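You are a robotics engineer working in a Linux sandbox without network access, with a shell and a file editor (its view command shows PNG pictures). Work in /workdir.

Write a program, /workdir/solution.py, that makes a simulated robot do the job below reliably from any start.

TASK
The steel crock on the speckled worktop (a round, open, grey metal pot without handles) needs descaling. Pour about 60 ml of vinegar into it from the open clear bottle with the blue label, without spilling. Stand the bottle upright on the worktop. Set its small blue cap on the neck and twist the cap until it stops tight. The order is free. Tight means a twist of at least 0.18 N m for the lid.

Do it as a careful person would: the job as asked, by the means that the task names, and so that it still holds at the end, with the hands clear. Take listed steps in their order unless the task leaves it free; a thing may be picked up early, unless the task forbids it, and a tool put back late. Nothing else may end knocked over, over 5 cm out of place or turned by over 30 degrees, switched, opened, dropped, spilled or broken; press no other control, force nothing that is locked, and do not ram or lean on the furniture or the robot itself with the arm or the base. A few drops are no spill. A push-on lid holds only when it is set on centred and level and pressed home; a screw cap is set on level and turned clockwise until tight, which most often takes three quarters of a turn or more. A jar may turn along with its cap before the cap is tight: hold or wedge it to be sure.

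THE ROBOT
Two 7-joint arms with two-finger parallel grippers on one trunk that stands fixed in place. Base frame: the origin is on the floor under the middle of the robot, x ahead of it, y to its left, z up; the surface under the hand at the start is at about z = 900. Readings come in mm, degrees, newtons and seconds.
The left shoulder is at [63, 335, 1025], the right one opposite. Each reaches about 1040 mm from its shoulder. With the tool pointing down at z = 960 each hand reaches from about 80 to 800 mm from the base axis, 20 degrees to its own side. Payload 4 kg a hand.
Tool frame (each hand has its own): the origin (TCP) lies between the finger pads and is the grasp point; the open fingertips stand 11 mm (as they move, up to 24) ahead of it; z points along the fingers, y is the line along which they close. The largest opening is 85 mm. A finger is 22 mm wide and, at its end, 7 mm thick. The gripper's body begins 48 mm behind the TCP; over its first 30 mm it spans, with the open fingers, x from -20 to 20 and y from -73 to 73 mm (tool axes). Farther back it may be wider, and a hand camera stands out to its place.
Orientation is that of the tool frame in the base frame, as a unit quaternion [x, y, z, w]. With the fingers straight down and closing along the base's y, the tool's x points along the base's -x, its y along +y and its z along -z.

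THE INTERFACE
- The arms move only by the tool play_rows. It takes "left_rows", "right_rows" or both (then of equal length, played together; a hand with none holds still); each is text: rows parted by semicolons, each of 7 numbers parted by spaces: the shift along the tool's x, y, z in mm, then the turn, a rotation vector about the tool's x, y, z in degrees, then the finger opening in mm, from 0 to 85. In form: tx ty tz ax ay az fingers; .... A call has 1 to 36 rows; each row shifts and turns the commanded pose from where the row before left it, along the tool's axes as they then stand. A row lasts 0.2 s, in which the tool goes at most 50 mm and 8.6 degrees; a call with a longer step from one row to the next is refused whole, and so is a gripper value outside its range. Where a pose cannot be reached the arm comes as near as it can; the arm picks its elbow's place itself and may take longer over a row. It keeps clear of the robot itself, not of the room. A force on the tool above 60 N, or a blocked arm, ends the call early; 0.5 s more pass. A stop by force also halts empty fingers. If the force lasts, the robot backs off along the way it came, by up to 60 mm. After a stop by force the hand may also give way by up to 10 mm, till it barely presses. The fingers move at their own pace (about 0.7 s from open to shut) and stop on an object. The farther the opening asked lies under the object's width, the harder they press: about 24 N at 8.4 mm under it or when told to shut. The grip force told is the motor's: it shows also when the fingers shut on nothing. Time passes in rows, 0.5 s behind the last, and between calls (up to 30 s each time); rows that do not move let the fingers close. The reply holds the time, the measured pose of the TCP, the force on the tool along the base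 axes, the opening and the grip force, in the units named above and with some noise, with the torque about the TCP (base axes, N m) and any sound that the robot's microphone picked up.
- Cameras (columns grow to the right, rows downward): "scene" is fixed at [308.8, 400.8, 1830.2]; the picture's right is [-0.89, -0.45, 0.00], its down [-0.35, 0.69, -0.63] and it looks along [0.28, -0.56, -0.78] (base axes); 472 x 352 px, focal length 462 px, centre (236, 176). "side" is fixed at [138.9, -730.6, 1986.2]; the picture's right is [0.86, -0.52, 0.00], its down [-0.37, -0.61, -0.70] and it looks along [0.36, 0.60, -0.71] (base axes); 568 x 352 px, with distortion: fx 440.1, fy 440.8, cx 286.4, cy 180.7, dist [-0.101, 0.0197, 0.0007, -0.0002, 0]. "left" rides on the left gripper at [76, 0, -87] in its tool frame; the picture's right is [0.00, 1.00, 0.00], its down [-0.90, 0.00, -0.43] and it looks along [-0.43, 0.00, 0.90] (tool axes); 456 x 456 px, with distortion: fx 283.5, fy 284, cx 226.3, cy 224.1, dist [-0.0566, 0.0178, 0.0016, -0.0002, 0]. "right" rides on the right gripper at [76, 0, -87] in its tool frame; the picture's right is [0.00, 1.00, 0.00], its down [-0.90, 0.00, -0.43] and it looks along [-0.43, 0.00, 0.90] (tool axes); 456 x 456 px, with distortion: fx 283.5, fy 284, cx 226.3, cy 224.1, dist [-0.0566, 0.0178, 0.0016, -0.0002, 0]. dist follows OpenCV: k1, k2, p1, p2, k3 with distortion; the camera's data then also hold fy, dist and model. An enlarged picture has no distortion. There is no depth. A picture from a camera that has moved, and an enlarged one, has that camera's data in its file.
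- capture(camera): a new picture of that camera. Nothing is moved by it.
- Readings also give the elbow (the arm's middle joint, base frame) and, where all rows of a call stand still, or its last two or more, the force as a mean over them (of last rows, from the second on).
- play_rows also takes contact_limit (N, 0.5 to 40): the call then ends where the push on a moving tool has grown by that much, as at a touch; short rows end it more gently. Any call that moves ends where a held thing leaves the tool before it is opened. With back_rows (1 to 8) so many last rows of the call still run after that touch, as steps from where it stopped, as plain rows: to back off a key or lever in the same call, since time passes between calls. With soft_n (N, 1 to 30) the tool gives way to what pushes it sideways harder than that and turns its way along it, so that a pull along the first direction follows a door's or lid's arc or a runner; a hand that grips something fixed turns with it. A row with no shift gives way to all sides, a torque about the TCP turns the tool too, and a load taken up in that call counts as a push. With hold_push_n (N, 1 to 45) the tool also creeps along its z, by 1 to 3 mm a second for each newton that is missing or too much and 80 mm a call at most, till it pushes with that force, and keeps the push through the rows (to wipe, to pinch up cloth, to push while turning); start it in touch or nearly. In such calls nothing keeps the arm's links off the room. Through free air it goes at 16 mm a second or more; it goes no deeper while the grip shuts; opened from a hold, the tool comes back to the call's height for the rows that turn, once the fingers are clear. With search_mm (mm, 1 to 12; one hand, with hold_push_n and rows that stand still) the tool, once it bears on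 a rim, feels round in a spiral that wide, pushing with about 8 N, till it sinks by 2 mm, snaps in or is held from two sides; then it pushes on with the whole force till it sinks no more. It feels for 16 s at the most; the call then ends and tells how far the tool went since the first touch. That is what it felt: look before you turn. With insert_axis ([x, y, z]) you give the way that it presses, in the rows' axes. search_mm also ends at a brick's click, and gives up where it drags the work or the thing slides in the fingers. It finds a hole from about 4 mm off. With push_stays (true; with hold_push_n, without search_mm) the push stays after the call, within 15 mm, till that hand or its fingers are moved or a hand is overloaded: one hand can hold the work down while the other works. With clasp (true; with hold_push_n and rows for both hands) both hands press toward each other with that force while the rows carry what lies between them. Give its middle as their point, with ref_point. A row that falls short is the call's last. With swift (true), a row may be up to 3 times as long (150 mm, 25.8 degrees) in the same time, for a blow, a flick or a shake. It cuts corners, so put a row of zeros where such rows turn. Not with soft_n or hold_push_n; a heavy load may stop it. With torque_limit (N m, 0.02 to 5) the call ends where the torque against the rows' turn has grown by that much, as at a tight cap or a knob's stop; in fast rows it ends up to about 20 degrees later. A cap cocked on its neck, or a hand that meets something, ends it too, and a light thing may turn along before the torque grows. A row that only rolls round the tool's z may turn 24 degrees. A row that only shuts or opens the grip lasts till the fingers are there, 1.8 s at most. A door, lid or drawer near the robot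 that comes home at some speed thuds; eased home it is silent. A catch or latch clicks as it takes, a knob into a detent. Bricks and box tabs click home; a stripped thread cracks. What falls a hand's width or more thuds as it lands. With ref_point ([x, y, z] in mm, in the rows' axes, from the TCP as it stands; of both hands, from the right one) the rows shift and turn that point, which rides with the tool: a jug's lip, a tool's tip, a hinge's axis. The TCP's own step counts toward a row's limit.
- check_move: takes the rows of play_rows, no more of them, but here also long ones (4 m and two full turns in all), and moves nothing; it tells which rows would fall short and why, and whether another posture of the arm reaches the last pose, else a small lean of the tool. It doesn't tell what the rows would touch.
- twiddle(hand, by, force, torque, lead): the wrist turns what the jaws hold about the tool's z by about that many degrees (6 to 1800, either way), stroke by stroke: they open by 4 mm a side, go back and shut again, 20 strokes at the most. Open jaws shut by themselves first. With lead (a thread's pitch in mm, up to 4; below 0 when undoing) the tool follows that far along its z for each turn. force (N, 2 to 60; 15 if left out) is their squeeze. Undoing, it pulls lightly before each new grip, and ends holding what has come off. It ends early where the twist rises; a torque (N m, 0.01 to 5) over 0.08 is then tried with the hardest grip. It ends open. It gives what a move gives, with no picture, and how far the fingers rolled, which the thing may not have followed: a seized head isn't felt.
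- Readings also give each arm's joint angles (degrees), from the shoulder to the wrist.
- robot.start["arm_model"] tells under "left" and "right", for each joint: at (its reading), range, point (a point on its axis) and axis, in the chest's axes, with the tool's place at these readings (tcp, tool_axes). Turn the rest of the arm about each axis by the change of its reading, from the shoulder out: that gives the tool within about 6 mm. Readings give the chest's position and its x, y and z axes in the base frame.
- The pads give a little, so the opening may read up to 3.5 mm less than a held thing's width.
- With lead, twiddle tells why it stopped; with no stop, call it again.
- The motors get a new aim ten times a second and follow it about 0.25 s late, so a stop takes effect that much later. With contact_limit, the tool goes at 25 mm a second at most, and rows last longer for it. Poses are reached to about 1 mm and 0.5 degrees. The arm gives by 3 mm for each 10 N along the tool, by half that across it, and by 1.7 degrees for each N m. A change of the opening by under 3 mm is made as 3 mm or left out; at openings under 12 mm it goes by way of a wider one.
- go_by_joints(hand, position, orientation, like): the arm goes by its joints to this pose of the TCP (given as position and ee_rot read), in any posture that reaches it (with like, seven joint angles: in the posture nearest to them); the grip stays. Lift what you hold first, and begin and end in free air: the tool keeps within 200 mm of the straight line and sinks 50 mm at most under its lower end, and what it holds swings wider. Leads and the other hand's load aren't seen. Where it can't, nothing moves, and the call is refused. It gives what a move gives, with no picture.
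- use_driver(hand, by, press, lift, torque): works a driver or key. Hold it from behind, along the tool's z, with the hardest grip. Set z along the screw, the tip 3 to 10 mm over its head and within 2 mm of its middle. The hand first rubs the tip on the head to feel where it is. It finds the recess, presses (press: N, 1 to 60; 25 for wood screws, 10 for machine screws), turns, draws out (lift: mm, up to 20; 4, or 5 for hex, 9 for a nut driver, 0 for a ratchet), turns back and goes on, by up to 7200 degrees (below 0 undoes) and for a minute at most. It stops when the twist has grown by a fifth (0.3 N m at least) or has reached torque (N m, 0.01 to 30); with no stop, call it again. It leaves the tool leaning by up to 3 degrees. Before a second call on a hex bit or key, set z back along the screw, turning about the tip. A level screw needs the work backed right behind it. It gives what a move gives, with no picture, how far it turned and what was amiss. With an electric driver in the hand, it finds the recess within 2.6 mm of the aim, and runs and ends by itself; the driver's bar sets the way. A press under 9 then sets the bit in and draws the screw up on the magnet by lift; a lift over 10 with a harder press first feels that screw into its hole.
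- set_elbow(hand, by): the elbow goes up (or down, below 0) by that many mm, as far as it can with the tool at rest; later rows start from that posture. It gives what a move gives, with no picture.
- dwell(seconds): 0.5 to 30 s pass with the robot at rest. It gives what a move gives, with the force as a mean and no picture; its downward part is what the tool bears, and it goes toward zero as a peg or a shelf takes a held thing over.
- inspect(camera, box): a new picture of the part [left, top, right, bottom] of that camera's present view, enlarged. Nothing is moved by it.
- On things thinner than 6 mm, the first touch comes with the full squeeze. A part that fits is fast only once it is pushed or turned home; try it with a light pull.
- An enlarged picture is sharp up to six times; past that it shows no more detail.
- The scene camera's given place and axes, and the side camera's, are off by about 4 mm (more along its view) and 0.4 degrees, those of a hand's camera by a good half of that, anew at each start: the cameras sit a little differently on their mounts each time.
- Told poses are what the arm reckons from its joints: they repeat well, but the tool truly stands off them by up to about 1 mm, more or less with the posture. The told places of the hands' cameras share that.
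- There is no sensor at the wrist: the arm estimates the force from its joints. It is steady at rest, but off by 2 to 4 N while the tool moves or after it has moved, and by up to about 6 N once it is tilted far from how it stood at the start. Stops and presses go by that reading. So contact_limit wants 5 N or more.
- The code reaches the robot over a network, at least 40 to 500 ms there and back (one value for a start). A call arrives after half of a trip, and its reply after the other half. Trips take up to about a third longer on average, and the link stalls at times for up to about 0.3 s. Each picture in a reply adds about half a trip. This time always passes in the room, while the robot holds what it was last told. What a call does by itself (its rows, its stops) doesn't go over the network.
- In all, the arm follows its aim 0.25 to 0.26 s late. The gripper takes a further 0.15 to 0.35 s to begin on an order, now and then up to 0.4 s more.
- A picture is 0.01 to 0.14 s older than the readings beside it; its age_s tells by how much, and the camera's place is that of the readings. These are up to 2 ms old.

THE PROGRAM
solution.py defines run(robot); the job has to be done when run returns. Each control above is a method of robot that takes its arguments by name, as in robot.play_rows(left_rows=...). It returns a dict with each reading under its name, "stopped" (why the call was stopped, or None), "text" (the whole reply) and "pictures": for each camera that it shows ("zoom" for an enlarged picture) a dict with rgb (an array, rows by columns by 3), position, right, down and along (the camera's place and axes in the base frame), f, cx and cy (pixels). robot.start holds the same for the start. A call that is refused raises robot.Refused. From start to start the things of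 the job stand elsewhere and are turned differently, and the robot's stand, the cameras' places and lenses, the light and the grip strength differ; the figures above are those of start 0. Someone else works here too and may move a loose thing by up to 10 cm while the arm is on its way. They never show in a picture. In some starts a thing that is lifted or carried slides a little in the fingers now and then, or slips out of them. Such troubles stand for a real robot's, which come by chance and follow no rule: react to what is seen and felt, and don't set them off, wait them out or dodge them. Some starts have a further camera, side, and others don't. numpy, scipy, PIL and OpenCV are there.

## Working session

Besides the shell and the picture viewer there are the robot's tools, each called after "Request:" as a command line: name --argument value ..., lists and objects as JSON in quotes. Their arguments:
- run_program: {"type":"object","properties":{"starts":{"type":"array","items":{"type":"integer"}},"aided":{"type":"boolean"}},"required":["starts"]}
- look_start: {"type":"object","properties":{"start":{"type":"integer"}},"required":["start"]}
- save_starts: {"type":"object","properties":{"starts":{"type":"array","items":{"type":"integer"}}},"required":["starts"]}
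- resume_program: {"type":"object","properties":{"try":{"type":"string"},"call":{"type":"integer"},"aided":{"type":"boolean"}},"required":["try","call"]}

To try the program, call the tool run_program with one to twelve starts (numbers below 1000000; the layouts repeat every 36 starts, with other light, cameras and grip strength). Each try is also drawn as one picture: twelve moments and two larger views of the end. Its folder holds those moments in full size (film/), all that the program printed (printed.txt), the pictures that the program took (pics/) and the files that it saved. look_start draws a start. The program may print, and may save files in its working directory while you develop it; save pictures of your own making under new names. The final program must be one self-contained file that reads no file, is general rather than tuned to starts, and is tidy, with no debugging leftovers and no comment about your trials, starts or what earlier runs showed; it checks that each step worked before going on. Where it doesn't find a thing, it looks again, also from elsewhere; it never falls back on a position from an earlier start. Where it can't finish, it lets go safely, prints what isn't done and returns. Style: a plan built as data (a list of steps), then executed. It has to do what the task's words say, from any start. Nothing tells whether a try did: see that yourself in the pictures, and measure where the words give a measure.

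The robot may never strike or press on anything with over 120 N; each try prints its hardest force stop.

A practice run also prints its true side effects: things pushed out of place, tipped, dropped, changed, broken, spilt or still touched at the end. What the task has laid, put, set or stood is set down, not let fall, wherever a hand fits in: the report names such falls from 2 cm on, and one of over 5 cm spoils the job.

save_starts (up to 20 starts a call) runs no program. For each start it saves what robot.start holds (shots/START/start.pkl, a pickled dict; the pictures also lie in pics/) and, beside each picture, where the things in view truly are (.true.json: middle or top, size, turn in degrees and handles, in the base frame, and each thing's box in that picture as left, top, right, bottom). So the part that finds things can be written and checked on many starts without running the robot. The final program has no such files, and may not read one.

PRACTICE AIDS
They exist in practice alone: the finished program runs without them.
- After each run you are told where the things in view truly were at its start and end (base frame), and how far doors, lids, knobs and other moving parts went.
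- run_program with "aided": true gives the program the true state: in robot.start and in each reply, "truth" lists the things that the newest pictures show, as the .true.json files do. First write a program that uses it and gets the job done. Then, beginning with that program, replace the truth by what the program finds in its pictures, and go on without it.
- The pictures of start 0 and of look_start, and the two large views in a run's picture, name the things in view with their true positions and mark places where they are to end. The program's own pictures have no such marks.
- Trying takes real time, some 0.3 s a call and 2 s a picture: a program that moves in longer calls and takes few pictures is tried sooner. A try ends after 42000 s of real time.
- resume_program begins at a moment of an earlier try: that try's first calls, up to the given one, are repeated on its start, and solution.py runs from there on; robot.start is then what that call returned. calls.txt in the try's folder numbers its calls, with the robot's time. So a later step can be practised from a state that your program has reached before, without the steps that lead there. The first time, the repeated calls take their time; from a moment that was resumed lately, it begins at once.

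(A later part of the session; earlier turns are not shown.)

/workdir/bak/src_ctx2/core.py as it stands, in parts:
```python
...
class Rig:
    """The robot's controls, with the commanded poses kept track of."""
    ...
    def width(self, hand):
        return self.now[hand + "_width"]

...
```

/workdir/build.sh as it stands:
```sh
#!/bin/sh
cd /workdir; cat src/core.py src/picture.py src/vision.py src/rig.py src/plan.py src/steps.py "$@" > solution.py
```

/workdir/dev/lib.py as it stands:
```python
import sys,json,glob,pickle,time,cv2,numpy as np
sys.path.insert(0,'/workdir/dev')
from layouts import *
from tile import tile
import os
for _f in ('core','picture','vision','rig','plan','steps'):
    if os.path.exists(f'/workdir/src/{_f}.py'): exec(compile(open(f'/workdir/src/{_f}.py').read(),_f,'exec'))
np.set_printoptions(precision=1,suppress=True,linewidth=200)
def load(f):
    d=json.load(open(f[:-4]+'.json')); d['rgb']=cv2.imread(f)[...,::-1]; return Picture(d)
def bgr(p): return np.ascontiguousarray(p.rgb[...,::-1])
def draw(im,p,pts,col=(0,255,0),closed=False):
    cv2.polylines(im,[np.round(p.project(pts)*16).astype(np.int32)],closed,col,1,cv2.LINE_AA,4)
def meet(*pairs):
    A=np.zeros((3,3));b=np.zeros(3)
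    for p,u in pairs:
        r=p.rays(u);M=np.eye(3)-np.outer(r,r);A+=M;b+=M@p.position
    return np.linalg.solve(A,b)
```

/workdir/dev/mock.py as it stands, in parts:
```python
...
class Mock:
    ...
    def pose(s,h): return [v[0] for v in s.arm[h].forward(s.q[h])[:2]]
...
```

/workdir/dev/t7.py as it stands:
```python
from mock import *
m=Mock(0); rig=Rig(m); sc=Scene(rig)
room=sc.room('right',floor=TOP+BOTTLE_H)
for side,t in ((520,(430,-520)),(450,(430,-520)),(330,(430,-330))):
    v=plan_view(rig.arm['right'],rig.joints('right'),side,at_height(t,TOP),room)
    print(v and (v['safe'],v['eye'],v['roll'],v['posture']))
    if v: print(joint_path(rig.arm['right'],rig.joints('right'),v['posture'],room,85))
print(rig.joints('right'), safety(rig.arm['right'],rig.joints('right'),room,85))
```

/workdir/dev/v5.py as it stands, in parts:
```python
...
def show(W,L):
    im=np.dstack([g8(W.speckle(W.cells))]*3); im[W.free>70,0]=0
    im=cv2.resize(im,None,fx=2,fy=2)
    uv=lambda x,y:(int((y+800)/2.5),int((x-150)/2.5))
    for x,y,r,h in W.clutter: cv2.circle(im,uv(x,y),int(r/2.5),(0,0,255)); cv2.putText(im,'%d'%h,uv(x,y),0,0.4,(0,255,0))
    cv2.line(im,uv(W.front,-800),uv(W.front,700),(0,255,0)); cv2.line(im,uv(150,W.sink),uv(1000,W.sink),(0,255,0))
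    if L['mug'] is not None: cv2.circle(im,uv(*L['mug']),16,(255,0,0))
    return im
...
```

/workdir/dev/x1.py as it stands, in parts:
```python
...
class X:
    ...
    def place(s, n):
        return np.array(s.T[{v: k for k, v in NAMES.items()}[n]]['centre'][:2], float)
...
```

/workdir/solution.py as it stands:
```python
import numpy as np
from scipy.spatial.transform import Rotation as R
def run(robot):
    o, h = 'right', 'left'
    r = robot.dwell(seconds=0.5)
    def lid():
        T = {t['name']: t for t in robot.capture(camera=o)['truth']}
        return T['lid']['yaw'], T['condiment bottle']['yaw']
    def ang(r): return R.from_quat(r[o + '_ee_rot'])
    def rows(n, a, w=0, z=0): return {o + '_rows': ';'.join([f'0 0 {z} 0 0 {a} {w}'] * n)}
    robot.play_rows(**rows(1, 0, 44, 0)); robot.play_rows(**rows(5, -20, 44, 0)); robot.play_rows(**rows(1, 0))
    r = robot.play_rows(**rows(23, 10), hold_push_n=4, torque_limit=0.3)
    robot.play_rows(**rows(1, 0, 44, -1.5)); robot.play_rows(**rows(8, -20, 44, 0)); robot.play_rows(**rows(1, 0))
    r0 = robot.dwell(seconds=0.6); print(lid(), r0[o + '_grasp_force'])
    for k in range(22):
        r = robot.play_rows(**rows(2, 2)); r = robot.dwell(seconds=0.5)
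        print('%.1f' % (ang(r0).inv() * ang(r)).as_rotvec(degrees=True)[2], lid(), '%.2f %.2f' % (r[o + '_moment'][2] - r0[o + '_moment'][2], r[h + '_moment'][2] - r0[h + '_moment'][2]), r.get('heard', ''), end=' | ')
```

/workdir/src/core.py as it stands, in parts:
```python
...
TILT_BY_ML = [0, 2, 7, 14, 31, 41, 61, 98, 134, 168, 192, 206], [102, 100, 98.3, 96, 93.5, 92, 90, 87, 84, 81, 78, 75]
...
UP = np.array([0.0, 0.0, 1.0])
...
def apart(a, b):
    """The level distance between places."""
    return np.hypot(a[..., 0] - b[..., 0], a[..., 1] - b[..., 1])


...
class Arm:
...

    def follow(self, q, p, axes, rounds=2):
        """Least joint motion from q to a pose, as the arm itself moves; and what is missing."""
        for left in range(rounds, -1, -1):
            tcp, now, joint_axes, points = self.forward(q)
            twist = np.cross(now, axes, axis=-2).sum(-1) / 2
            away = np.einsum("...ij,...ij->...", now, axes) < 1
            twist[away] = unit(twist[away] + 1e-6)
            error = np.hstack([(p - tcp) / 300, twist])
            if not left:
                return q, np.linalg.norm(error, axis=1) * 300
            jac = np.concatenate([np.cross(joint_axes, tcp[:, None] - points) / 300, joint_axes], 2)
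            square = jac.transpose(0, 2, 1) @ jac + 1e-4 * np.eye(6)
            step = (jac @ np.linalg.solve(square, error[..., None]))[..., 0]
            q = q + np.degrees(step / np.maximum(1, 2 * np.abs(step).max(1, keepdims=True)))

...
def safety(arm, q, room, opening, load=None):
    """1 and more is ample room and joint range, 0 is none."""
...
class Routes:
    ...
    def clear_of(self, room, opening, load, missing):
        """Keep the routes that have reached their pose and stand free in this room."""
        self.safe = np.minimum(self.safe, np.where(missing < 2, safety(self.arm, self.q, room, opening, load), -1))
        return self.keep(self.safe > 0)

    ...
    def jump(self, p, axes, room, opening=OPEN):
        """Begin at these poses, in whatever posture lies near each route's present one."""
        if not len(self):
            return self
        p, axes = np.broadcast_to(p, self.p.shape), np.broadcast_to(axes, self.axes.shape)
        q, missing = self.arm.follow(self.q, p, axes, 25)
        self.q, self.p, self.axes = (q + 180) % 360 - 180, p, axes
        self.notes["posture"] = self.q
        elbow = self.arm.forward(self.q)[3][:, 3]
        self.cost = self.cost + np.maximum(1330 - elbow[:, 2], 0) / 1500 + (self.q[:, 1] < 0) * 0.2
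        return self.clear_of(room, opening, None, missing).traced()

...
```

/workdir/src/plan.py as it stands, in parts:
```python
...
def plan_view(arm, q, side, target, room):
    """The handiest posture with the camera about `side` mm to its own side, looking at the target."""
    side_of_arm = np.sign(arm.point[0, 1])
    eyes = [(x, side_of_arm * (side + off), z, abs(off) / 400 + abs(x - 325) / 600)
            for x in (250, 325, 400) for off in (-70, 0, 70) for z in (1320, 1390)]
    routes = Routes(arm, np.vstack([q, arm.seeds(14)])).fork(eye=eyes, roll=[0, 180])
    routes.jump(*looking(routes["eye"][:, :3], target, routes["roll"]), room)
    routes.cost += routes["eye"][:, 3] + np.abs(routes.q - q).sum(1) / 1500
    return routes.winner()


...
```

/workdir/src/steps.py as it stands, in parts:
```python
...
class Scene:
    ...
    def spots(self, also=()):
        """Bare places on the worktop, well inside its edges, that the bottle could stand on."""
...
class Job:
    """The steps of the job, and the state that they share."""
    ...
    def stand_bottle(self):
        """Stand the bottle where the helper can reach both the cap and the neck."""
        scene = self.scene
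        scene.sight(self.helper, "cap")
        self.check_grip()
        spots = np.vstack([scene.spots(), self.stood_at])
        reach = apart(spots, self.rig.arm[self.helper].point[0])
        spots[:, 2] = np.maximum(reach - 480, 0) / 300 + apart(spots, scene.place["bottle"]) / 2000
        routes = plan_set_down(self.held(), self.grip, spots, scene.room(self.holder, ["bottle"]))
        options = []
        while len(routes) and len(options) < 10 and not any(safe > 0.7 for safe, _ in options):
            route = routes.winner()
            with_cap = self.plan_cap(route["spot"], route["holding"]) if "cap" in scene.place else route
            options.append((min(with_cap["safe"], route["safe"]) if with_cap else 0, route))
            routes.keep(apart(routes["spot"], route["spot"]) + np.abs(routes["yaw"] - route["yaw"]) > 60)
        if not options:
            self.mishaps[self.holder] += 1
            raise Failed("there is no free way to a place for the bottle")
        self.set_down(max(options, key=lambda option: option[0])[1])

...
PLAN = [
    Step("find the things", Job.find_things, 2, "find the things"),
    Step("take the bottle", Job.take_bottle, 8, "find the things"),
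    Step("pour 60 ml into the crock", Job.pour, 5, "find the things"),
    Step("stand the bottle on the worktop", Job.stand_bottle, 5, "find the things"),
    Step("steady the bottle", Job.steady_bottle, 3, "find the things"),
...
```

```bash
cd /workdir; python3 - <<'EOF'
s=open('src/core.py').read()
def sub(old,new):
    global s
    assert s.count(old)==1,(s.count(old),old)
    s=s.replace(old,new)
sub('''    def follow(self, q, p, axes, rounds=2):
        """Least joint motion from q to a pose, as the arm itself moves; and what is missing."""''',
'''    def follow(self, q, p, axes, rounds=2, free=(1,) * 7):
        """Least motion of the free joints from q to a pose, as the arm itself moves; and what is missing."""''')
sub('''joint_axes], 2)
''','''joint_axes], 2) * np.c_[list(free)]
''')
sub('''self.arm.follow(self.q, p, axes, 25)''','''self.arm.follow(self.q, p, axes, 20, free=(1, 1, 0, 1, 1, 1, 1))''')
sub('''"""Begin at these poses, in whatever posture lies near each route's present one."""''','''"""Begin at these poses, each route keeping the swivel of its upper arm."""''')
open('src/core.py','w').write(s)
s=open('src/plan.py').read()
sub("np.abs(routes.q - q).sum(1) / 1500","np.abs(routes.q - q).sum(1) / 900")
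open('src/plan.py','w').write(s)
EOF
cd dev; sed -i '$d' t7.py; python3 t7.py | cut -c1-200; (timeout 560 python3 mock.py 0 $(seq 0 17) > ../v/m1.txt 2>&1 & timeout 560 python3 mock.py 0 $(seq 18 35) > ../v/m2.txt 2>&1; wait); cat ../v/m1.txt ../v/m2.txt | cut -c1-260
```

```text
(np.float64(1.5), array([ 325., -520., 1390.,    0.]), np.float64(0.0), array([ -8.8, -13.6,  33.8,  76.6,  -7.7,  98. ,  40.8]))
[array([  3.4, -10.9,   9.1,  82.5,  -8.8,  67.6, 105.5]), array([ -2.7, -12.3,  21.4,  79.6,  -8.3,  82.8,  73.2]), array([ -8.8, -13.6,  33.8,  76.6,  -7.7,  98. ,  40.8])]
(np.float64(1.4688952729402387), array([ 325. , -380. , 1320. ,    0.2]), np.float64(180.0), array([-42.2,   0.1, -27.4,  69.9,   7.7, 100.3, 143.7]))
[array([-13.3,  14.9, -25.8,  62.1,   6. ,  80.9, 146.8]), array([-42.2,   0.1, -27.4,  69.9,   7.7, 100.3, 143.7])]
(np.float64(1.0524950019103698), array([ 325. , -260. , 1320. ,    0.2]), np.float64(180.0), array([ 13.5,   1.7,   6.4,  69. ,   4.1, 104.5, 140.4]))
[array([ 19.2,   4.2,  14.1,  67. ,   1.6,  77.5, 154.6]), array([ 13.5,   1.7,   6.4,  69. ,   4.1, 104.5, 140.4])]
0 0 l pour [('0.73', 35)] spot [ 510. -167.] cap 1.42 pitch 90 slack 16 short 0.0 calls 87 hops 27 11s ['Done.']
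1 0 l pour [('0.73', 35)] spot [ 467. -330.] cap 1.01 pitch 90 slack 15 short 0.0 calls 83 hops 24 10s ['Done.']
2 0 l pour [('0.73', 35)] spot [ 467. -180.] cap 1.50 pitch 90 slack 17 short 0.0 calls 84 hops 25 13s ['Done.']
3 0 l pour [('0.73', 35)] spot [ 517. -180.] cap 1.11 pitch 66 slack 14 short 0.0 calls 87 hops 27 11s ['Done.']
4 0 r pour [('0.73', 35)] spot [517. 220.] cap 1.21 pitch 90 slack 15 short 0.0 calls 89 hops 29 10s ['Done.']
5 0 l pour [('0.73', 35)] spot [ 467. -280.] cap 0.86 pitch 114 slack 17 short 0.0 calls 85 hops 27 12s ['Done.']
6 0 l pour [('0.73', 35)] spot [427. -30.] cap 1.50 pitch 90 slack 16 short 0.0 calls 83 hops 25 13s ['Done.']
7 0 l pour [('0.73', 35)] spot [ 390. -116.] cap 1.50 pitch 90 slack 17 short 0.0 calls 85 hops 25 10s ['Done.']
8 0 l pour [('0.73', 35)] spot [ 467. -180.] cap 1.50 pitch 90 slack 14 short 0.0 calls 84 hops 25 10s ['Done.']
9 0 l pour [('0.73', 35)] spot [ 477. -230.] cap 1.11 pitch 90 slack 13 short 0.0 calls 82 hops 24 10s ['Done.']
10 0 l pour [('0.73', 35)] spot [ 487. -130.] cap 1.25 pitch 102 slack 16 short 0.0 calls 82 hops 23 10s ['Done.']
11 0 l pour [('0.73', 35)] spot [ 437. -230.] cap 1.04 pitch 90 slack 13 short 0.0 calls 84 hops 26 9s ['Done.']
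12 0 l pour [('0.73', 35)] spot [347.  70.] cap 1.26 pitch 90 slack 15 short 0.0 calls 81 hops 23 13s ['Done.']
13 0 l pour [('0.73', 35)] spot [ 477. -130.] cap 1.11 pitch 78 slack 17 short 0.0 calls 85 hops 26 11s ['Done.']
14 0 l pour [('0.73', 35)] spot [ 467. -180.] cap 1.50 pitch 90 slack 17 short 0.0 calls 85 hops 26 13s ['Done.']
15 0 l pour [('0.73', 35)] spot [ 487. -130.] cap 1.50 pitch 78 slack 17 short 0.0 calls 86 hops 27 12s ['Done.']
16 0 l pour [('0.73', 35)] spot [ 517. -230.] cap 1.13 pitch 90 slack 14 short 0.0 calls 83 hops 24 11s ['Done.']
17 0 l pour [('0.73', 35)] spot [ 477. -130.] cap 1.16 pitch 102 slack 16 short 0.0 calls 84 hops 25 9s ['Done.']
18 0 l pour [('0.73', 35)] spot [ 387. -130.] cap 1.50 pitch 90 slack 17 short 0.0 calls 84 hops 26 13s ['Done.']
19 0 r pour [('0.73', 35)] spot [517. 270.] cap 1.50 pitch 114 slack 17 short 0.0 calls 82 hops 24 11s ['Done.']
20 0 r pour [('0.73', 35)] spot [527. 220.] cap 1.50 pitch 78 slack 15 short 0.0 calls 87 hops 28 11s ['Done.']
21 0 l pour [('0.73', 35)] spot [ 517. -230.] cap 0.96 pitch 90 slack 12 short 0.0 calls 85 hops 25 9s ['Done.']
22 0 l pour [('0.73', 35)] spot [ 467. -230.] cap 1.50 pitch 90 slack 17 short 0.0 calls 83 hops 24 14s ['Done.']
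23 0 r pour [('0.73', 35)] spot [487. 120.] cap 1.50 pitch 78 slack 13 short 0.0 calls 84 hops 25 10s ['Done.']
24 0 r pour [('0.73', 35)] spot [517. 220.] cap 1.37 pitch 90 slack 12 short 0.0 calls 91 hops 32 9s ['Done.']
25 0 l pour [('0.73', 35)] spot [ 517. -230.] cap 1.02 pitch 90 slack 12 short 0.0 calls 84 hops 26 12s ['Done.']
26 0 l pour [('0.73', 35)] spot [ 467. -180.] cap 1.50 pitch 90 slack 17 short 0.0 calls 87 hops 27 11s ['Done.']
27 0 l pour [('0.73', 35)] spot [ 477. -130.] cap 1.12 pitch 90 slack 13 short 0.0 calls 86 hops 26 8s ['Done.']
28 0 l pour [('0.73', 35)] spot [ 527. -230.] cap 1.50 pitch 78 slack 17 short 0.0 calls 85 hops 26 11s ['Done.']
29 0 r pour [('0.73', 35)] spot [477. 120.] cap 1.00 pitch 78 slack 12 short 0.0 calls 91 hops 32 11s ['Done.']
30 0 l pour [('0.73', 35)] spot [ 512. -187.] cap 1.37 pitch 78 slack 17 short 0.0 calls 84 hops 25 11s ['Done.']
31 0 l pour [('0.73', 35)] spot [ 527. -230.] cap 1.13 pitch 66 slack 17 short 0.0 calls 81 hops 23 10s ['Done.']
32 0 r pour [('0.73', 35)] spot [517. 220.] cap 1.24 pitch 102 slack 15 short 0.0 calls 87 hops 28 12s ['Done.']
33 0 l pour [('0.73', 35)] spot [ 477. -130.] cap 1.01 pitch 90 slack 12 short 0.0 calls 85 hops 25 10s ['Done.']
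34 0 l pour [('0.73', 35)] spot [ 427. -180.] cap 1.38 pitch 90 slack 15 short 0.0 calls 86 hops 27 14s ['Done.']
35 0 l pour [('0.73', 35)] spot [ 477. -180.] cap 1.40 pitch 90 slack 16 short 0.0 calls 87 hops 27 12s ['Done.']
```

```bash
cd /workdir; python3 - <<'EOF'
s=open('src/core.py').read()
def sub(old,new):
    global s
    assert s.count(old)==1,(s.count(old),old)
    s=s.replace(old,new)
sub('''        self.safe = np.minimum(self.safe, np.where(missing < 2, safety(self.arm, self.q, room, opening, load), -1))
''','''        now = np.where(missing < 2, safety(self.arm, self.q, room, opening, load), -1)
        self.safe, self.cost = np.minimum(self.safe, now), self.cost + np.maximum(1.5 - now, 0) / 50
''')
open('src/core.py','w').write(s)
s=open('src/steps.py').read()
sub('''        spots[:, 2] = np.maximum(reach - 480, 0) / 300 + apart(spots, scene.place["bottle"]) / 2000
''','''        spots[:, 2] = np.maximum(reach - 540, 0) / 300 + apart(spots, scene.place["bottle"]) / 1200
''')
sub('''        while len(routes) and len(options) < 10 and not any(safe > 0.7 for safe, _ in options):
''','''        while len(routes) and len(options) < (5 if any(worth > 1 for worth, _ in options) else 14):
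''')
sub('''            options.append((min(with_cap["safe"], route["safe"]) if with_cap else 0, route))
''','''            options.append((route["worth"] + (with_cap["worth"] if with_cap else -3), route))
''')
open('src/steps.py','w').write(s)
EOF
cat > dev/wrap.py <<'EOF'


# ======== dev wrapper ========
import pickle, time, traceback
np.set_printoptions(precision=1, suppress=True, linewidth=200)
NAMES = {"bottle": "condiment bottle", "crock": "steel crock", "cap": "lid"}
_run = run
def run(robot):
    T, log, pics, out = {}, [], [], open('diag.txt', 'w')
    def say(*a): print(len(log), *a, file=out, flush=True)
    def note(r):
        for t in r.get('truth') or []:
            if t['name'] in T and t['name'] in ('steel crock', 'mug') and np.linalg.norm(np.subtract(t['centre'], T[t['name']]['centre'])) > 4: say('TRUE MOVE', t['name'], T[t['name']]['centre'], t['centre'])
            T[t['name']] = t
    def true(name):
        t = T.get(NAMES[name]); return np.array(t['centre'], float) - UP * {'bottle': 93, 'crock': 62, 'cap': 9}[name] if t else np.full(3, np.nan)
    note(robot.start)
    call = Rig.call
    def logged(self, name, **k):
        t0 = time.time()
        try: r = call(self, name, **k)
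        except Failed as e: say('REFUSED', np.array(k.get('like', 0)), str(e)[:150]); raise
        log.append((name, k, {a: b for a, b in r.items() if a != 'pictures'}, time.time() - t0)); note(r)
        if r.get('stopped'): say('stop:', r['stopped'][:90])
        for a in r:
            if 'out of reach' in a: say('SHORT', str(r[a])[:100])
        return r
    Rig.call = logged
    def spy(owner, name, show):
        f = getattr(owner, name) if owner else globals()[name]
        def g(*a, **k):
            r = f(*a, **k); s = show(r, *a, **k)
            if s: say(name, *s)
            return r
        setattr(owner, name, g) if owner else globals().__setitem__(name, g)
    spy(Scene, 'sight', lambda r, s, hand, name, p=None: (hand, name, r, (s.place[name] - true(name))[:2] if name in s.place else ''))
    spy(None, 'guesses', lambda r, p, name, c, reach, n: reach[0] < 50 and (name, ['%.2f' % g[1] for g in r]))
    spy(Scene, 'look_from', lambda r, s, hand, side, *a: not r and (hand, side, 'NO VIEW'))
    spy(Worktop, '__init__', lambda r, w, p: (w.front, w.sink, np.array(w.clutter).round().tolist(), 'true', T.get('right kitchen unit worktop', {}).get('top'), T.get('mug', {}).get('centre')))
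    spy(None, 'label_shift', lambda r, p, foot: ('%.1f %.2f' % r, 'true', true('bottle') - foot))
    spy(None, 'level_scores', lambda r, p, foot: (LEVELS[r.argmax()], '%.2f' % r.max()))
    spy(Job, 'volume', lambda r, j: ('%.0f %.2f' % r,))
    spy(Job, 'choose_holder', lambda r, j: (j.holder, 'safe %.2f' % r['safe'], r['grasp_yaw'], r.get('yaw'), r.get('side'), r.get('lift')))
    spy(Job, 'set_down', lambda r, j, route: (route['spot'], route['yaw'], route['lift'], 'tcp', j.rig.pose(j.holder)[0]))
    spy(Job, 'cap_in_hand', lambda r, j: (r, 'held', j.cap_held, 'bias', j.cap_bias, 'true', j.rig.pose(j.helper)[1].T @ (true('cap') - j.rig.pose(j.helper)[0])))
    spy(Job, 'cap_on_neck', lambda r, j, hand: (r - true('cap'),))
    spy(Job, 'find_cap_axis', lambda r, j: (r - true('cap'), true('cap') - true('bottle')))
    spy(Job, 'stroke', lambda r, j, *a: ('%.0f' % r[0], r[1], 'w', j.rig.width(j.helper), 'F', j.rig.now[j.helper + '_ft_force']))
    _fit = fit
    def fit_spy(p, name, foot, reach, step):
        r = _fit(p, name, foot, reach, step)
        if reach[0] > 6: say('fit', name, r[0] - true(name), '%.2f' % r[1])
        return r
    globals()['fit'] = fit_spy
    for i, step in enumerate(PLAN):
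        def do(job, step=step):
            say('==', step.name, 't', job.rig.now['t'], 'real %.0f' % (time.time() - began))
            try: step.do(job)
            except Failed as e: say('FAILED', e); raise
            if step.name == 'take the cap': say({k: job.cap_route[k] for k in ('yaw', 'pitch', 'neck_yaw', 'safe')})
        PLAN[i] = step._replace(do=do)
    if DRY:
        TILT_BY_ML[1][:] = [72] * 12
        volume = Job.volume
        Job.volume = lambda j: (volume(j)[0], 0)
    began = time.time()
    try: _run(robot)
    except Exception: say(traceback.format_exc()); raise
    finally:
        say('end', {n: (true(n), T.get(NAMES[n], {}).get('tilt')) for n in NAMES}, 'real %.0f' % (time.time() - began))
        pickle.dump(log, open('log.pkl', 'wb'))
EOF
echo "DRY = True" > dev/dry.py; echo "DRY = False" > dev/wet.py
cd dev; (timeout 560 python3 mock.py 1 $(seq 0 17) > ../v/m1.txt 2>&1 & timeout 560 python3 mock.py 1 $(seq 18 35) > ../v/m2.txt 2>&1; wait); cat ../v/m1.txt ../v/m2.txt | cut -c1-300
```

```text
0 1 l pour [('0.73', 35)] spot [ 517. -130.] cap 1.09 pitch 90 slack 15 short 0.0 calls 85 hops 25 11s ['Done.']
1 1 r pour [('0.73', 35)] spot [467. 170.] cap 1.50 pitch 90 slack 17 short 0.0 calls 86 hops 26 12s ['Done.']
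2 1 l pour [('0.73', 35)] spot [ 467. -280.] cap 1.33 pitch 90 slack 17 short 0.0 calls 86 hops 26 14s ['Done.']
3 1 l pour [('0.73', 35)] spot [ 517. -180.] cap 1.06 pitch 90 slack 13 short 0.0 calls 85 hops 26 14s ['Done.']
4 1 r pour [('0.73', 35)] spot [477. 220.] cap 0.65 pitch 78 slack 15 short 0.0 calls 89 hops 29 14s ['Done.']
5 1 r pour [('0.73', 35)] spot [467. 220.] cap 0.84 pitch 78 slack 16 short 0.0 calls 85 hops 26 10s ['Done.']
6 1 l pour [('0.73', 35)] spot [ 467. -180.] cap 1.50 pitch 90 slack 17 short 0.0 calls 83 hops 25 11s ['Done.']
7 1 l pour [('0.73', 35)] spot [ 427. -280.] cap 1.22 pitch 90 slack 17 short 0.0 calls 85 hops 26 11s ['Done.']
8 1 l pour [('0.73', 35)] spot [ 467. -130.] cap 1.43 pitch 78 slack 17 short 0.0 calls 88 hops 29 11s ['Done.']
9 1 l pour [('0.73', 35)] spot [ 517. -180.] cap 1.50 pitch 90 slack 17 short 0.0 calls 84 hops 26 11s ['Done.']
10 1 l pour [('0.73', 35)] spot [ 567. -130.] cap 1.50 pitch 78 slack 17 short 0.0 calls 83 hops 25 14s ['Done.']
11 1 l pour [('0.73', 35)] spot [ 517. -180.] cap 1.48 pitch 66 slack 17 short 0.0 calls 87 hops 28 12s ['Done.']
12 1 l pour [('0.73', 35)] spot [387.  70.] cap 1.21 pitch 90 slack 15 short 0.0 calls 85 hops 27 12s ['Done.']
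13 1 l pour [('0.73', 35)] spot [477.  20.] cap 1.11 pitch 90 slack 13 short 0.0 calls 87 hops 28 13s ['Done.']
14 1 l pour [('0.73', 35)] spot [ 467. -180.] cap 1.10 pitch 66 slack 16 short 0.0 calls 84 hops 25 12s ['Done.']
15 1 l pour [('0.73', 35)] spot [ 567. -130.] cap 1.50 pitch 66 slack 17 short 0.0 calls 88 hops 30 13s ['Done.']
16 1 l pour [('0.73', 35)] spot [ 517. -130.] cap 1.00 pitch 90 slack 17 short 0.0 calls 85 hops 26 11s ['Done.']
17 1 l pour [('0.73', 35)] spot [532. -52.] cap 1.45 pitch 66 slack 17 short 0.0 calls 84 hops 25 12s ['Done.']
18 1 l pour [('0.73', 35)] spot [387.  20.] cap 0.39 pitch 102 slack 17 short 0.0 calls 84 hops 25 13s ['Done.']
19 1 r pour [('0.73', 35)] spot [517. 220.] cap 1.19 pitch 90 slack 12 short 0.0 calls 83 hops 25 12s ['Done.']
20 1 r pour [('0.73', 35)] spot [567. 120.] cap 0.72 pitch 90 slack 10 short 0.0 calls 87 hops 27 10s ['Done.']
21 1 l pour [('0.73', 35)] spot [ 517. -180.] cap 0.74 pitch 90 slack 17 short 0.0 calls 85 hops 26 10s ['Done.']
22 1 r pour [('0.73', 35)] spot [427.  70.] cap 1.29 pitch 90 slack 15 short 0.0 calls 80 hops 22 12s ['Done.']
23 1 l pour [('0.73', 35)] spot [487. -30.] cap 1.50 pitch 78 slack 18 short 0.0 calls 85 hops 26 14s ['Done.']
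24 1 r pour [('0.73', 35)] spot [557. 120.] cap 0.17 pitch 90 slack 10 short 0.0 calls 94 hops 34 15s ['Done.']
25 1 l pour [('0.73', 35)] spot [ 517. -180.] cap 1.50 pitch 78 slack 16 short 0.0 calls 84 hops 25 13s ['Done.']
26 1 r pour [('0.73', 35)] spot [467. 220.] cap 1.50 pitch 90 slack 17 short 0.0 calls 85 hops 26 12s ['Done.']
27 1 l pour [('0.73', 35)] spot [484. -43.] cap 1.00 pitch 78 slack 16 short 0.0 calls 85 hops 26 10s ['Done.']
28 1 l pour [('0.73', 35)] spot [ 567. -180.] cap 1.50 pitch 78 slack 17 short 0.0 calls 83 hops 25 14s ['Done.']
29 1 l pour [('0.73', 35)] spot [ 517. -130.] cap 1.33 pitch 90 slack 17 short 0.0 calls 85 hops 26 11s ['Done.']
30 1 l pour [('0.73', 35)] spot [ 515. -155.] cap 1.50 pitch 78 slack 17 short 0.0 calls 84 hops 25 14s ['Done.']
31 1 r pour [('0.73', 35)] spot [447. -30.] cap 1.50 pitch 78 slack 17 short 0.0 calls 83 hops 23 14s ['Done.']
32 1 r pour [('0.73', 35)] spot [477. 170.] cap 1.50 pitch 90 slack 15 short 0.0 calls 84 hops 26 12s ['Done.']
33 1 l pour [('0.73', 35)] spot [ 517. -130.] cap 1.11 pitch 90 slack 13 short 0.0 calls 86 hops 26 10s ['Done.']
34 1 l pour [('0.73', 35)] spot [467.  20.] cap 1.08 pitch 90 slack 14 short 0.0 calls 87 hops 28 14s ['Done.']
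35 1 r pour [('0.73', 35)] spot [517. 170.] cap 1.50 pitch 78 slack 16 short 0.0 calls 85 hops 25 12s ['Done.']
```

```bash
cd /workdir; ./build.sh dev/dry.py dev/wrap.py; python3 -c "import solution"
```

```text
(no output)
```

Request:
run_program --starts '[2160,2199,2237,2275,2314,2355,2395,2435]' --aided true

```text
start 2160: the program ran to its end; ended at 247 s after 140 calls; force stops 0; side effects: none; picture: runs/017_start2160/film.png
truly, at the start (base frame, mm): condiment bottle middle [510.0, -167.0, 993.0], turned -23.0 degrees; steel crock middle [858.0, 102.0, 962.0], turned 113.0 degrees; right kitchen unit worktop top [630.0, -568.0, 900.0], turned -90.0 degrees; mug middle [473.0, -407.0, 944.0], turned 79.0 degrees
truly, at the end (base frame, mm): condiment bottle middle [504.0, -173.0, 993.0], turned 64.0 degrees; steel crock middle [858.0, 102.0, 962.0], turned 113.0 degrees; right kitchen unit worktop top [630.0, -568.0, 900.0], turned -90.0 degrees; lid middle [504.0, -173.0, 1081.0], turned 1.0 degrees; mug middle [473.0, -407.0, 944.0], turned 79.0 degrees; dishwasher program dial middle [333.0, -155.0, 777.0], turned to 0.0 degrees (shut 0.0, open 240.0); tumbler middle [730.0, -241.0, 1558.0], turned 11.0 degrees; tumbler middle [730.0, -153.0, 1558.0], turned 172.0 degrees; tumbler middle [730.0, -65.0, 1558.0], turned 112.0 degrees; wine glass middle [730.0, -320.0, 1600.0], turned -14.0 degrees
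truly, parts that move: dishwasher program dial turns from 0 (shut) to 240 (open) degrees: 0 at the start, 0 to 0 on the way, 0 at the end
Done.

start 2199: the program ran to its end; ended at 281 s after 131 calls; force stops 0; side effects: none; picture: runs/017_start2199/film.png
truly, at the start (base frame, mm): condiment bottle middle [529.0, -381.0, 993.0], turned 68.0 degrees; steel crock middle [749.0, 23.0, 962.0], turned -120.0 degrees; right kitchen unit worktop top [630.0, -518.0, 900.0], turned -90.0 degrees; mug middle [473.0, -522.0, 944.0], turned 79.0 degrees; lid middle [630.0, 20.0, 909.0], turned -90.0 degrees
truly, at the end (base frame, mm): condiment bottle middle [501.0, -178.0, 993.0], turned 53.0 degrees; steel crock middle [749.0, 23.0, 962.0], turned -120.0 degrees; right kitchen unit worktop top [630.0, -518.0, 900.0], turned -90.0 degrees; lid middle [501.0, -178.0, 1080.0], turned -1.0 degrees; tumbler middle [730.0, -191.0, 1558.0], turned 11.0 degrees; tumbler middle [730.0, -103.0, 1558.0], turned 172.0 degrees; wine glass middle [730.0, -270.0, 1600.0], turned -14.0 degrees; tumbler middle [730.0, -15.0, 1558.0], turned 112.0 degrees; wine glass middle [730.0, -355.0, 1600.0], turned 57.0 degrees; mug middle [473.0, -522.0, 944.0], turned 79.0 degrees
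Done.

start 2237: the program ran to its end; ended at 262 s after 122 calls; force stops 0; side effects: none; picture: runs/017_start2237/film.png
truly, at the start (base frame, mm): condiment bottle middle [674.0, -179.0, 993.0], turned -95.0 degrees; steel crock middle [686.0, -8.0, 962.0], turned 16.0 degrees; right kitchen unit worktop top [580.0, -518.0, 900.0], turned -90.0 degrees; lid middle [580.0, 20.0, 909.0], turned -90.0 degrees; mug middle [423.0, -471.0, 944.0], turned 80.0 degrees
truly, at the end (base frame, mm): 
twist the cap tight: the fingers did not shut on the cap
twist the cap tight: the fingers did not shut on the cap
twist the cap tight: the fingers did not shut on the cap
Not done: twist the cap tight; let go

start 2275: the program ran to its end; ended at 236 s after 131 calls; force stops 0; side effects: none; picture: runs/017_start2275/film.png
truly, at the start (base frame, mm): condiment bottle middle [390.0, -116.0, 993.0], turned 139.0 degrees; steel crock middle [623.0, -227.0, 962.0], turned 98.0 degrees; right kitchen unit worktop top [580.0, -518.0, 900.0], turned -90.0 degrees; lid middle [580.0, 20.0, 909.0], turned -90.0 degrees; mug middle [423.0, -547.0, 944.0], turned 80.0 degrees
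truly, at the end (base frame, mm): condiment bottle middle [462.0, -328.0, 993.0], turned -175.0 degrees; steel crock middle [623.0, -227.0, 962.0], turned 98.0 degrees; right kitchen unit worktop top [580.0, -518.0, 900.0], turned -90.0 degrees; lid middle [462.0, -328.0, 1080.0], turned -32.0 degrees; mug middle [423.0, -547.0, 944.0], turned 80.0 degrees; wine glass middle [680.0, -355.0, 1600.0], turned 57.0 degrees; wine glass middle [680.0, -440.0, 1600.0], turned -109.0 degrees
truly, parts that move: top kitchen unit pan drawer slides from 0 (shut) to 475 (open) mm: 0 at the start, 0 to 0 on the way, 0 at the end
set the cap on the neck: the cap did not sink onto the neck
Done.

start 2314: the program ran to its end; ended at 357 s after 177 calls; force stops 0; side effects: none; picture: runs/017_start2314/film.png
truly, at the start (base frame, mm): condiment bottle middle [682.0, -128.0, 993.0], turned 158.0 degrees; steel crock middle [724.0, 185.0, 962.0], turned -118.0 degrees; right kitchen unit worktop top [680.0, -468.0, 900.0], turned -90.0 degrees
truly, at the end (base frame, mm): condiment bottle middle [571.0, -134.0, 993.0], turned 133.0 degrees; steel crock middle [724.0, 185.0, 962.0], turned -118.0 degrees; right kitchen unit worktop top [680.0, -468.0, 900.0], turned -90.0 degrees; lid middle [571.0, -134.0, 1080.0], turned -6.0 degrees; tumbler middle [780.0, -141.0, 1558.0], turned 11.0 degrees
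truly, parts that move: dishwasher start button slides from 0 (shut) to 2 (open) mm: -0 at the start, -0 to -0 on the way, -0 at the end; dishwasher program dial turns from 0 (shut) to 240 (open) degrees: 0 at the start, 0 to 0 on the way, 0 at the end
take the bottle: the bottle slid in the fingers
take the bottle: the bottle slid in the fingers
take the bottle: the bottle slid in the fingers
Done.

start 2355: the program ran to its end; ended at 258 s after 149 calls; force stops 0; side effects: none; picture: runs/017_start2355/film.png
truly, at the start (base frame, mm): condiment bottle middle [816.0, -96.0, 993.0], turned -37.0 degrees; steel crock middle [799.0, 268.0, 962.0], turned -64.0 degrees; mug middle [523.0, -403.0, 944.0], turned 79.0 degrees
truly, at the end (base frame, mm): condiment bottle middle [488.0, -31.0, 993.0], turned -92.0 degrees; steel crock middle [799.0, 268.0, 962.0], turned -64.0 degrees; right kitchen unit worktop top [680.0, -468.0, 900.0], turned -90.0 degrees; lid middle [488.0, -31.0, 1080.0], turned -3.0 degrees; dishwasher program dial middle [383.0, -55.0, 777.0], turned to 0.0 degrees (shut 0.0, open 240.0); tumbler middle [780.0, -141.0, 1558.0], turned 11.0 degrees; mug middle [523.0, -403.0, 944.0], turned 79.0 degrees
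truly, parts that move: dishwasher start button slides from 0 (shut) to 2 (open) mm: -0 at the start, -0 to -0 on the way, -0 at the end; tap lever turns from 0 (shut) to 40 (open) degrees: 0 at the start, 0 to 0 on the way, 0 at the end; dishwasher program dial turns from 0 (shut) to 240 (open) degrees: 0 at the start, 0 to 0 on the way, 0 at the end
Done.

start 2395: the program ran to its end; ended at 240 s after 118 calls; force stops 0; side effects: none; picture: runs/017_start2395/film.png
truly, at the start (base frame, mm): condiment bottle middle [652.0, 292.0, 993.0], turned -127.0 degrees; steel crock middle [740.0, 102.0, 962.0], turned -2.0 degrees; right kitchen unit worktop top [630.0, -468.0, 900.0], turned -90.0 degrees; mug middle [473.0, -226.0, 944.0], turned 79.0 degrees; lid middle [630.0, 70.0, 909.0], turned -90.0 degrees
truly, at the end (base frame, mm): condiment bottle middle [435.0, -26.0, 993.0], turned -174.0 degrees; steel crock middle [740.0, 102.0, 962.0], turned -2.0 degrees; right kitchen unit worktop top [630.0, -468.0, 900.0], turned -90.0 degrees; lid middle [435.0, -26.0, 1080.0], turned 28.0 degrees; mug middle [473.0, -226.0, 944.0], turned 79.0 degrees; tumbler middle [730.0, -141.0, 1558.0], turned 11.0 degrees
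truly, parts that move: tap spout turns from 0 (shut) to 60 (open) degrees: 0 at the start, 0 to 0 on the way, 0 at the end; tap lever turns from 0 (shut) to 40 (open) degrees: 0 at the start, 0 to 0 on the way, 0 at the end
Done.

start 2435: the program ran to its end; ended at 295 s after 168 calls; force stops 0; side effects: none; picture: runs/017_start2435/film.png
truly, at the start (base frame, mm): condiment bottle middle [595.0, 60.0, 993.0], turned -70.0 degrees; steel crock middle [784.0, 184.0, 962.0], turned -108.0 degrees; right kitchen unit worktop top [680.0, -518.0, 900.0], turned -90.0 degrees
truly, at the end (base frame, mm): condiment bottle middle [551.0, -131.0, 993.0], turned -78.0 degrees; steel crock middle [784.0, 184.0, 962.0], turned -108.0 degrees; right kitchen unit worktop top [680.0, -518.0, 900.0], turned -90.0 degrees; lid middle [551.0, -131.0, 1080.0], turned -3.0 degrees; dishwasher program dial middle [383.0, -105.0, 777.0], turned to 0.0 degrees (shut 0.0, open 240.0); tumbler middle [780.0, -191.0, 1558.0], turned 11.0 degrees; tumbler middle [780.0, -103.0, 1558.0], turned 172.0 degrees; mug middle [523.0, -489.0, 944.0], turned 79.0 degrees; wine glass middle [780.0, -270.0, 1600.0], turned -14.0 degrees
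truly, parts that move: dishwasher start button slides from 0 (shut) to 2 (open) mm: -0 at the start, -0 to -0 on the way, -0 at the end; dishwasher program dial turns from 0 (shut) to 240 (open) degrees: 0 at the start, 0 to 0 on the way, 0 at the end
take the bottle: the bottle slid in the fingers
take the cap: stopped in row 6 (right hand): the held thing left the tool; the commanded pose is now the measured one
take the cap: the cap lies elsewhere now
Done.
```

```bash
cd /workdir; cat runs/017_start2160/diag.txt | cut -c1-220; echo; echo =====2237; sed -n '/== take the cap/,$p' runs/017_start2237/diag.txt | cut -c1-220
```

```text
0 == find the things t 0.0 real 0
2 guesses bottle ['0.40']
3 guesses bottle ['0.24']
3 sight left bottle False 
4 guesses crock ['0.28']
5 guesses crock ['0.29']
5 sight left crock False 
6 guesses cap ['0.43']
7 guesses cap ['0.41']
7 sight left cap False 
9 guesses bottle ['0.81']
9 sight right bottle True [-4.   1.5]
10 guesses crock ['0.21']
10 sight right crock False 
11 guesses cap ['0.99']
11 sight right cap True [nan nan]
16 guesses crock ['0.24']
16 sight right crock False 
20 guesses crock ['0.68']
20 sight left crock True [5. 4.]
29 __init__ 327.0 228.0 [[790.0, -570.0, 111.0, 95.0], [530.0, -800.0, 69.0, 95.0], [630.0, -800.0, 68.0, 95.0], [475.0, -435.0, 59.0, 95.0], [445.0, -800.0, 57.0, 95.0]] true [630.0, -568.0, 900.0] [473.0, -407.0, 944.0
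29 == take the bottle t 34.1 real 122
29 choose_holder left safe 0.73 -90.0 -45.0 -1.0 35.0
39 guesses bottle ['0.77']
39 sight left bottle True [-3.5 -0.5]
41 guesses bottle ['0.73']
41 sight left bottle True [-4.8 -2.5]
44 label_shift -1.0 0.78 true [ 0.2  0.5 -0.5]
44 level_scores 39.0 1.09
46 label_shift -0.5 0.74 true [ 0.4  0.5 -0.8]
46 level_scores 38.5 1.36
46 == pour 60 ml into the crock t 69.5 real 226
47 guesses crock ['0.61']
47 sight right crock True [3.5 6.5]
49 guesses crock ['0.66']
49 sight right crock True [3.5 7. ]
51 guesses crock ['0.32']
53 guesses crock ['0.21']
54 guesses crock ['0.18']
54 sight right crock False [3.5 7. ]
56 guesses crock ['0.50']
58 guesses crock ['0.49']
59 guesses crock ['0.21']
59 sight right crock True [3.5 7. ]
61 label_shift -1.0 0.75 true [ 0.5 -0.3 -0.8]
61 level_scores 39.0 1.10
61 volume 56 1.18
63 guesses crock ['0.43']
65 guesses crock ['0.19']
66 guesses crock ['0.20']
66 sight right crock True [3.5 7. ]
73 label_shift -1.5 0.73 true [-0.2  1.2 -0.9]
73 level_scores 39.5 1.12
73 volume 57 1.12
73 == stand the bottle on the worktop t 107.3 real 354
74 guesses cap ['0.99']
74 sight right cap True [2.2 3.5]
75 label_shift -1.5 0.71 true [-0.2  1.2 -0.9]
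75 level_scores 39.5 1.12
78 stop: stopped in row 22 (left hand): the force on the tool changed by as much as was asked; the 
79 set_down [ 505.2 -169.5    0.3] 0.0 35.0 tcp [ 504.3 -170.   958.9]
79 == steady the bottle t 124.7 real 410
82 guesses bottle ['0.75']
82 sight left bottle True [ 0.4 -3.6]
84 == take the cap t 132.3 real 428
90 guesses cap ['0.68']
90 sight right cap True [-0.2 -0.5]
92 guesses cap ['0.96']
92 sight right cap True [2.5 0.5]
96 fit cap [2.5 0.8 0. ] 0.93
97 fit cap [ 2.   0.2 -2. ] 0.95
97 cap_in_hand [-1.1  0.8 26.7] held [-0.5  0.6 24.7] bias None true [-3.  -0.  24.7]
99 {'yaw': np.float64(30.0), 'pitch': np.float64(90.0), 'neck_yaw': np.float64(30.0), 'safe': np.float64(1.3469210564039955)}
99 == set the cap on the neck t 157.1 real 505
101 fit cap [ 0.5 -0.3 -2.3] 0.89
101 cap_in_hand [-1.9  0.6 26.9] held [-0.5  0.6 24.7] bias [-0.7  0.2  2. ] true [-2.3  0.1 24.7]
102 fit bottle [ 1.6 -0.6  0. ] 0.81
105 fit cap [ 2.5  0.2 -1.2] 0.80
105 cap_in_hand [-0.7  1.  24.9] held [-1.2  0.4 24.9] bias [-0.7  0.2  2. ] true [-2.9 -0.1 23.8]
105 == twist the cap tight t 179.8 real 587
110 fit cap [1.9 1.2 0. ] 0.87
110 cap_on_neck [1.9 1.2 0. ]
112 fit cap [-1.4  2.4  0. ] 0.90
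112 cap_on_neck [-1.4  2.4  0. ]
112 find_cap_axis [-0.1  0.8  0. ] [  1.  -1. 175.]
116 stroke 120 False w 31.2 F [0.2, -1.3, 1.9]
120 stroke 120 False w 31.2 F [-0.8, -0.3, 2.9]
124 stop: stopped in row 4 (right hand): the torque grew by the amount asked; the commanded pose is 
124 stroke 25 True w 31.5 F [-0.8, -1.1, -0.8]
128 stop: stopped in row 3 (right hand): the torque grew by the amount asked; the commanded pose is 
128 stroke 8 True w 31.5 F [-1.3, 0.0, -0.5]
132 stop: stopped in row 3 (right hand): the torque grew by the amount asked; the commanded pose is 
132 stroke 2 True w 31.5 F [-1.0, 1.0, 1.2]
132 == let go t 227.1 real 739
140 fit cap [-4.4 -2.6  3. ] 0.87
140 cap_on_neck [-4.4 -2.6  3. ]
140 end {'bottle': (array([ 504., -173.,  900.]), 0), 'crock': (array([858., 102., 900.]), 0), 'cap': (array([ 504., -173., 1072.]), 0)} real 784

=====2237
67 == take the cap t 137.6 real 450
75 guesses cap ['0.98']
75 sight right cap True [-1.5  1.2]
77 guesses cap ['0.98']
77 sight right cap True [-2.  0.]
81 fit cap [-0.5  0.8  0. ] 0.85
82 fit cap [-3.2 -0.8  2. ] 0.92
82 cap_in_hand [ 5.9  0.1 25.5] held [ 3.8  0.  28.6] bias None true [ 3.8 -0.9 28.6]
84 {'yaw': np.float64(-150.0), 'pitch': np.float64(114.0), 'neck_yaw': np.float64(-120.0), 'safe': np.float64(0.9840698323121567)}
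84 == set the cap on the neck t 176.3 real 575
86 fit cap [  4.1  10.5 -10.9] 0.50
86 cap_in_hand [-0.7  0.4 41.9] held [ 3.8  0.  28.6] bias [ 2.1  0.1 -3.1] true [ 4.9 -1.3 27.4]
87 fit bottle [-0.8  0.4  0. ] 0.75
90 fit cap [  5.3   7.8 -18.8] 0.73
90 cap_in_hand [ 5.2 -1.8 48.2] held [-2.8  0.3 45. ] bias [ 2.1  0.1 -3.1] true [ 6.  -0.9 27.2]
90 == twist the cap tight t 201.1 real 661
95 fit cap [ 14.2 148.9 166. ] 0.58
95 cap_on_neck [ 14.2 148.9 166. ]
97 fit cap [ 20.2 153.4 166. ] 0.46
97 cap_on_neck [ 20.2 153.4 166. ]
97 find_cap_axis [ 16.  152.9 166. ] [ -16. -152.    9.]
100 FAILED the fingers did not shut on the cap
100 == twist the cap tight t 217.3 real 710
104 fit cap [ 14.  148.4 166. ] 0.58
104 cap_on_neck [ 14.  148.4 166. ]
106 fit cap [ 21.  153.9 166. ] 0.47
106 cap_on_neck [ 21.  153.9 166. ]
106 find_cap_axis [ 15.9 153.2 166. ] [ -16. -152.    9.]
109 FAILED the fingers did not shut on the cap
109 == twist the cap tight t 233.8 real 759
113 fit cap [ 14.2 148.7 166. ] 0.58
113 cap_on_neck [ 14.2 148.7 166. ]
115 fit cap [ 19.8 153.4 166. ] 0.47
115 cap_on_neck [ 19.8 153.4 166. ]
115 find_cap_axis [ 15.6 152.7 166. ] [ -16. -152.    9.]
118 FAILED the fingers did not shut on the cap
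122 end {'bottle': (array([ 468., -179.,  900.]), 1), 'crock': (array([686.,  -8., 900.]), 0), 'cap': (array([ 452., -331.,  909.]), 128)} real 841
```

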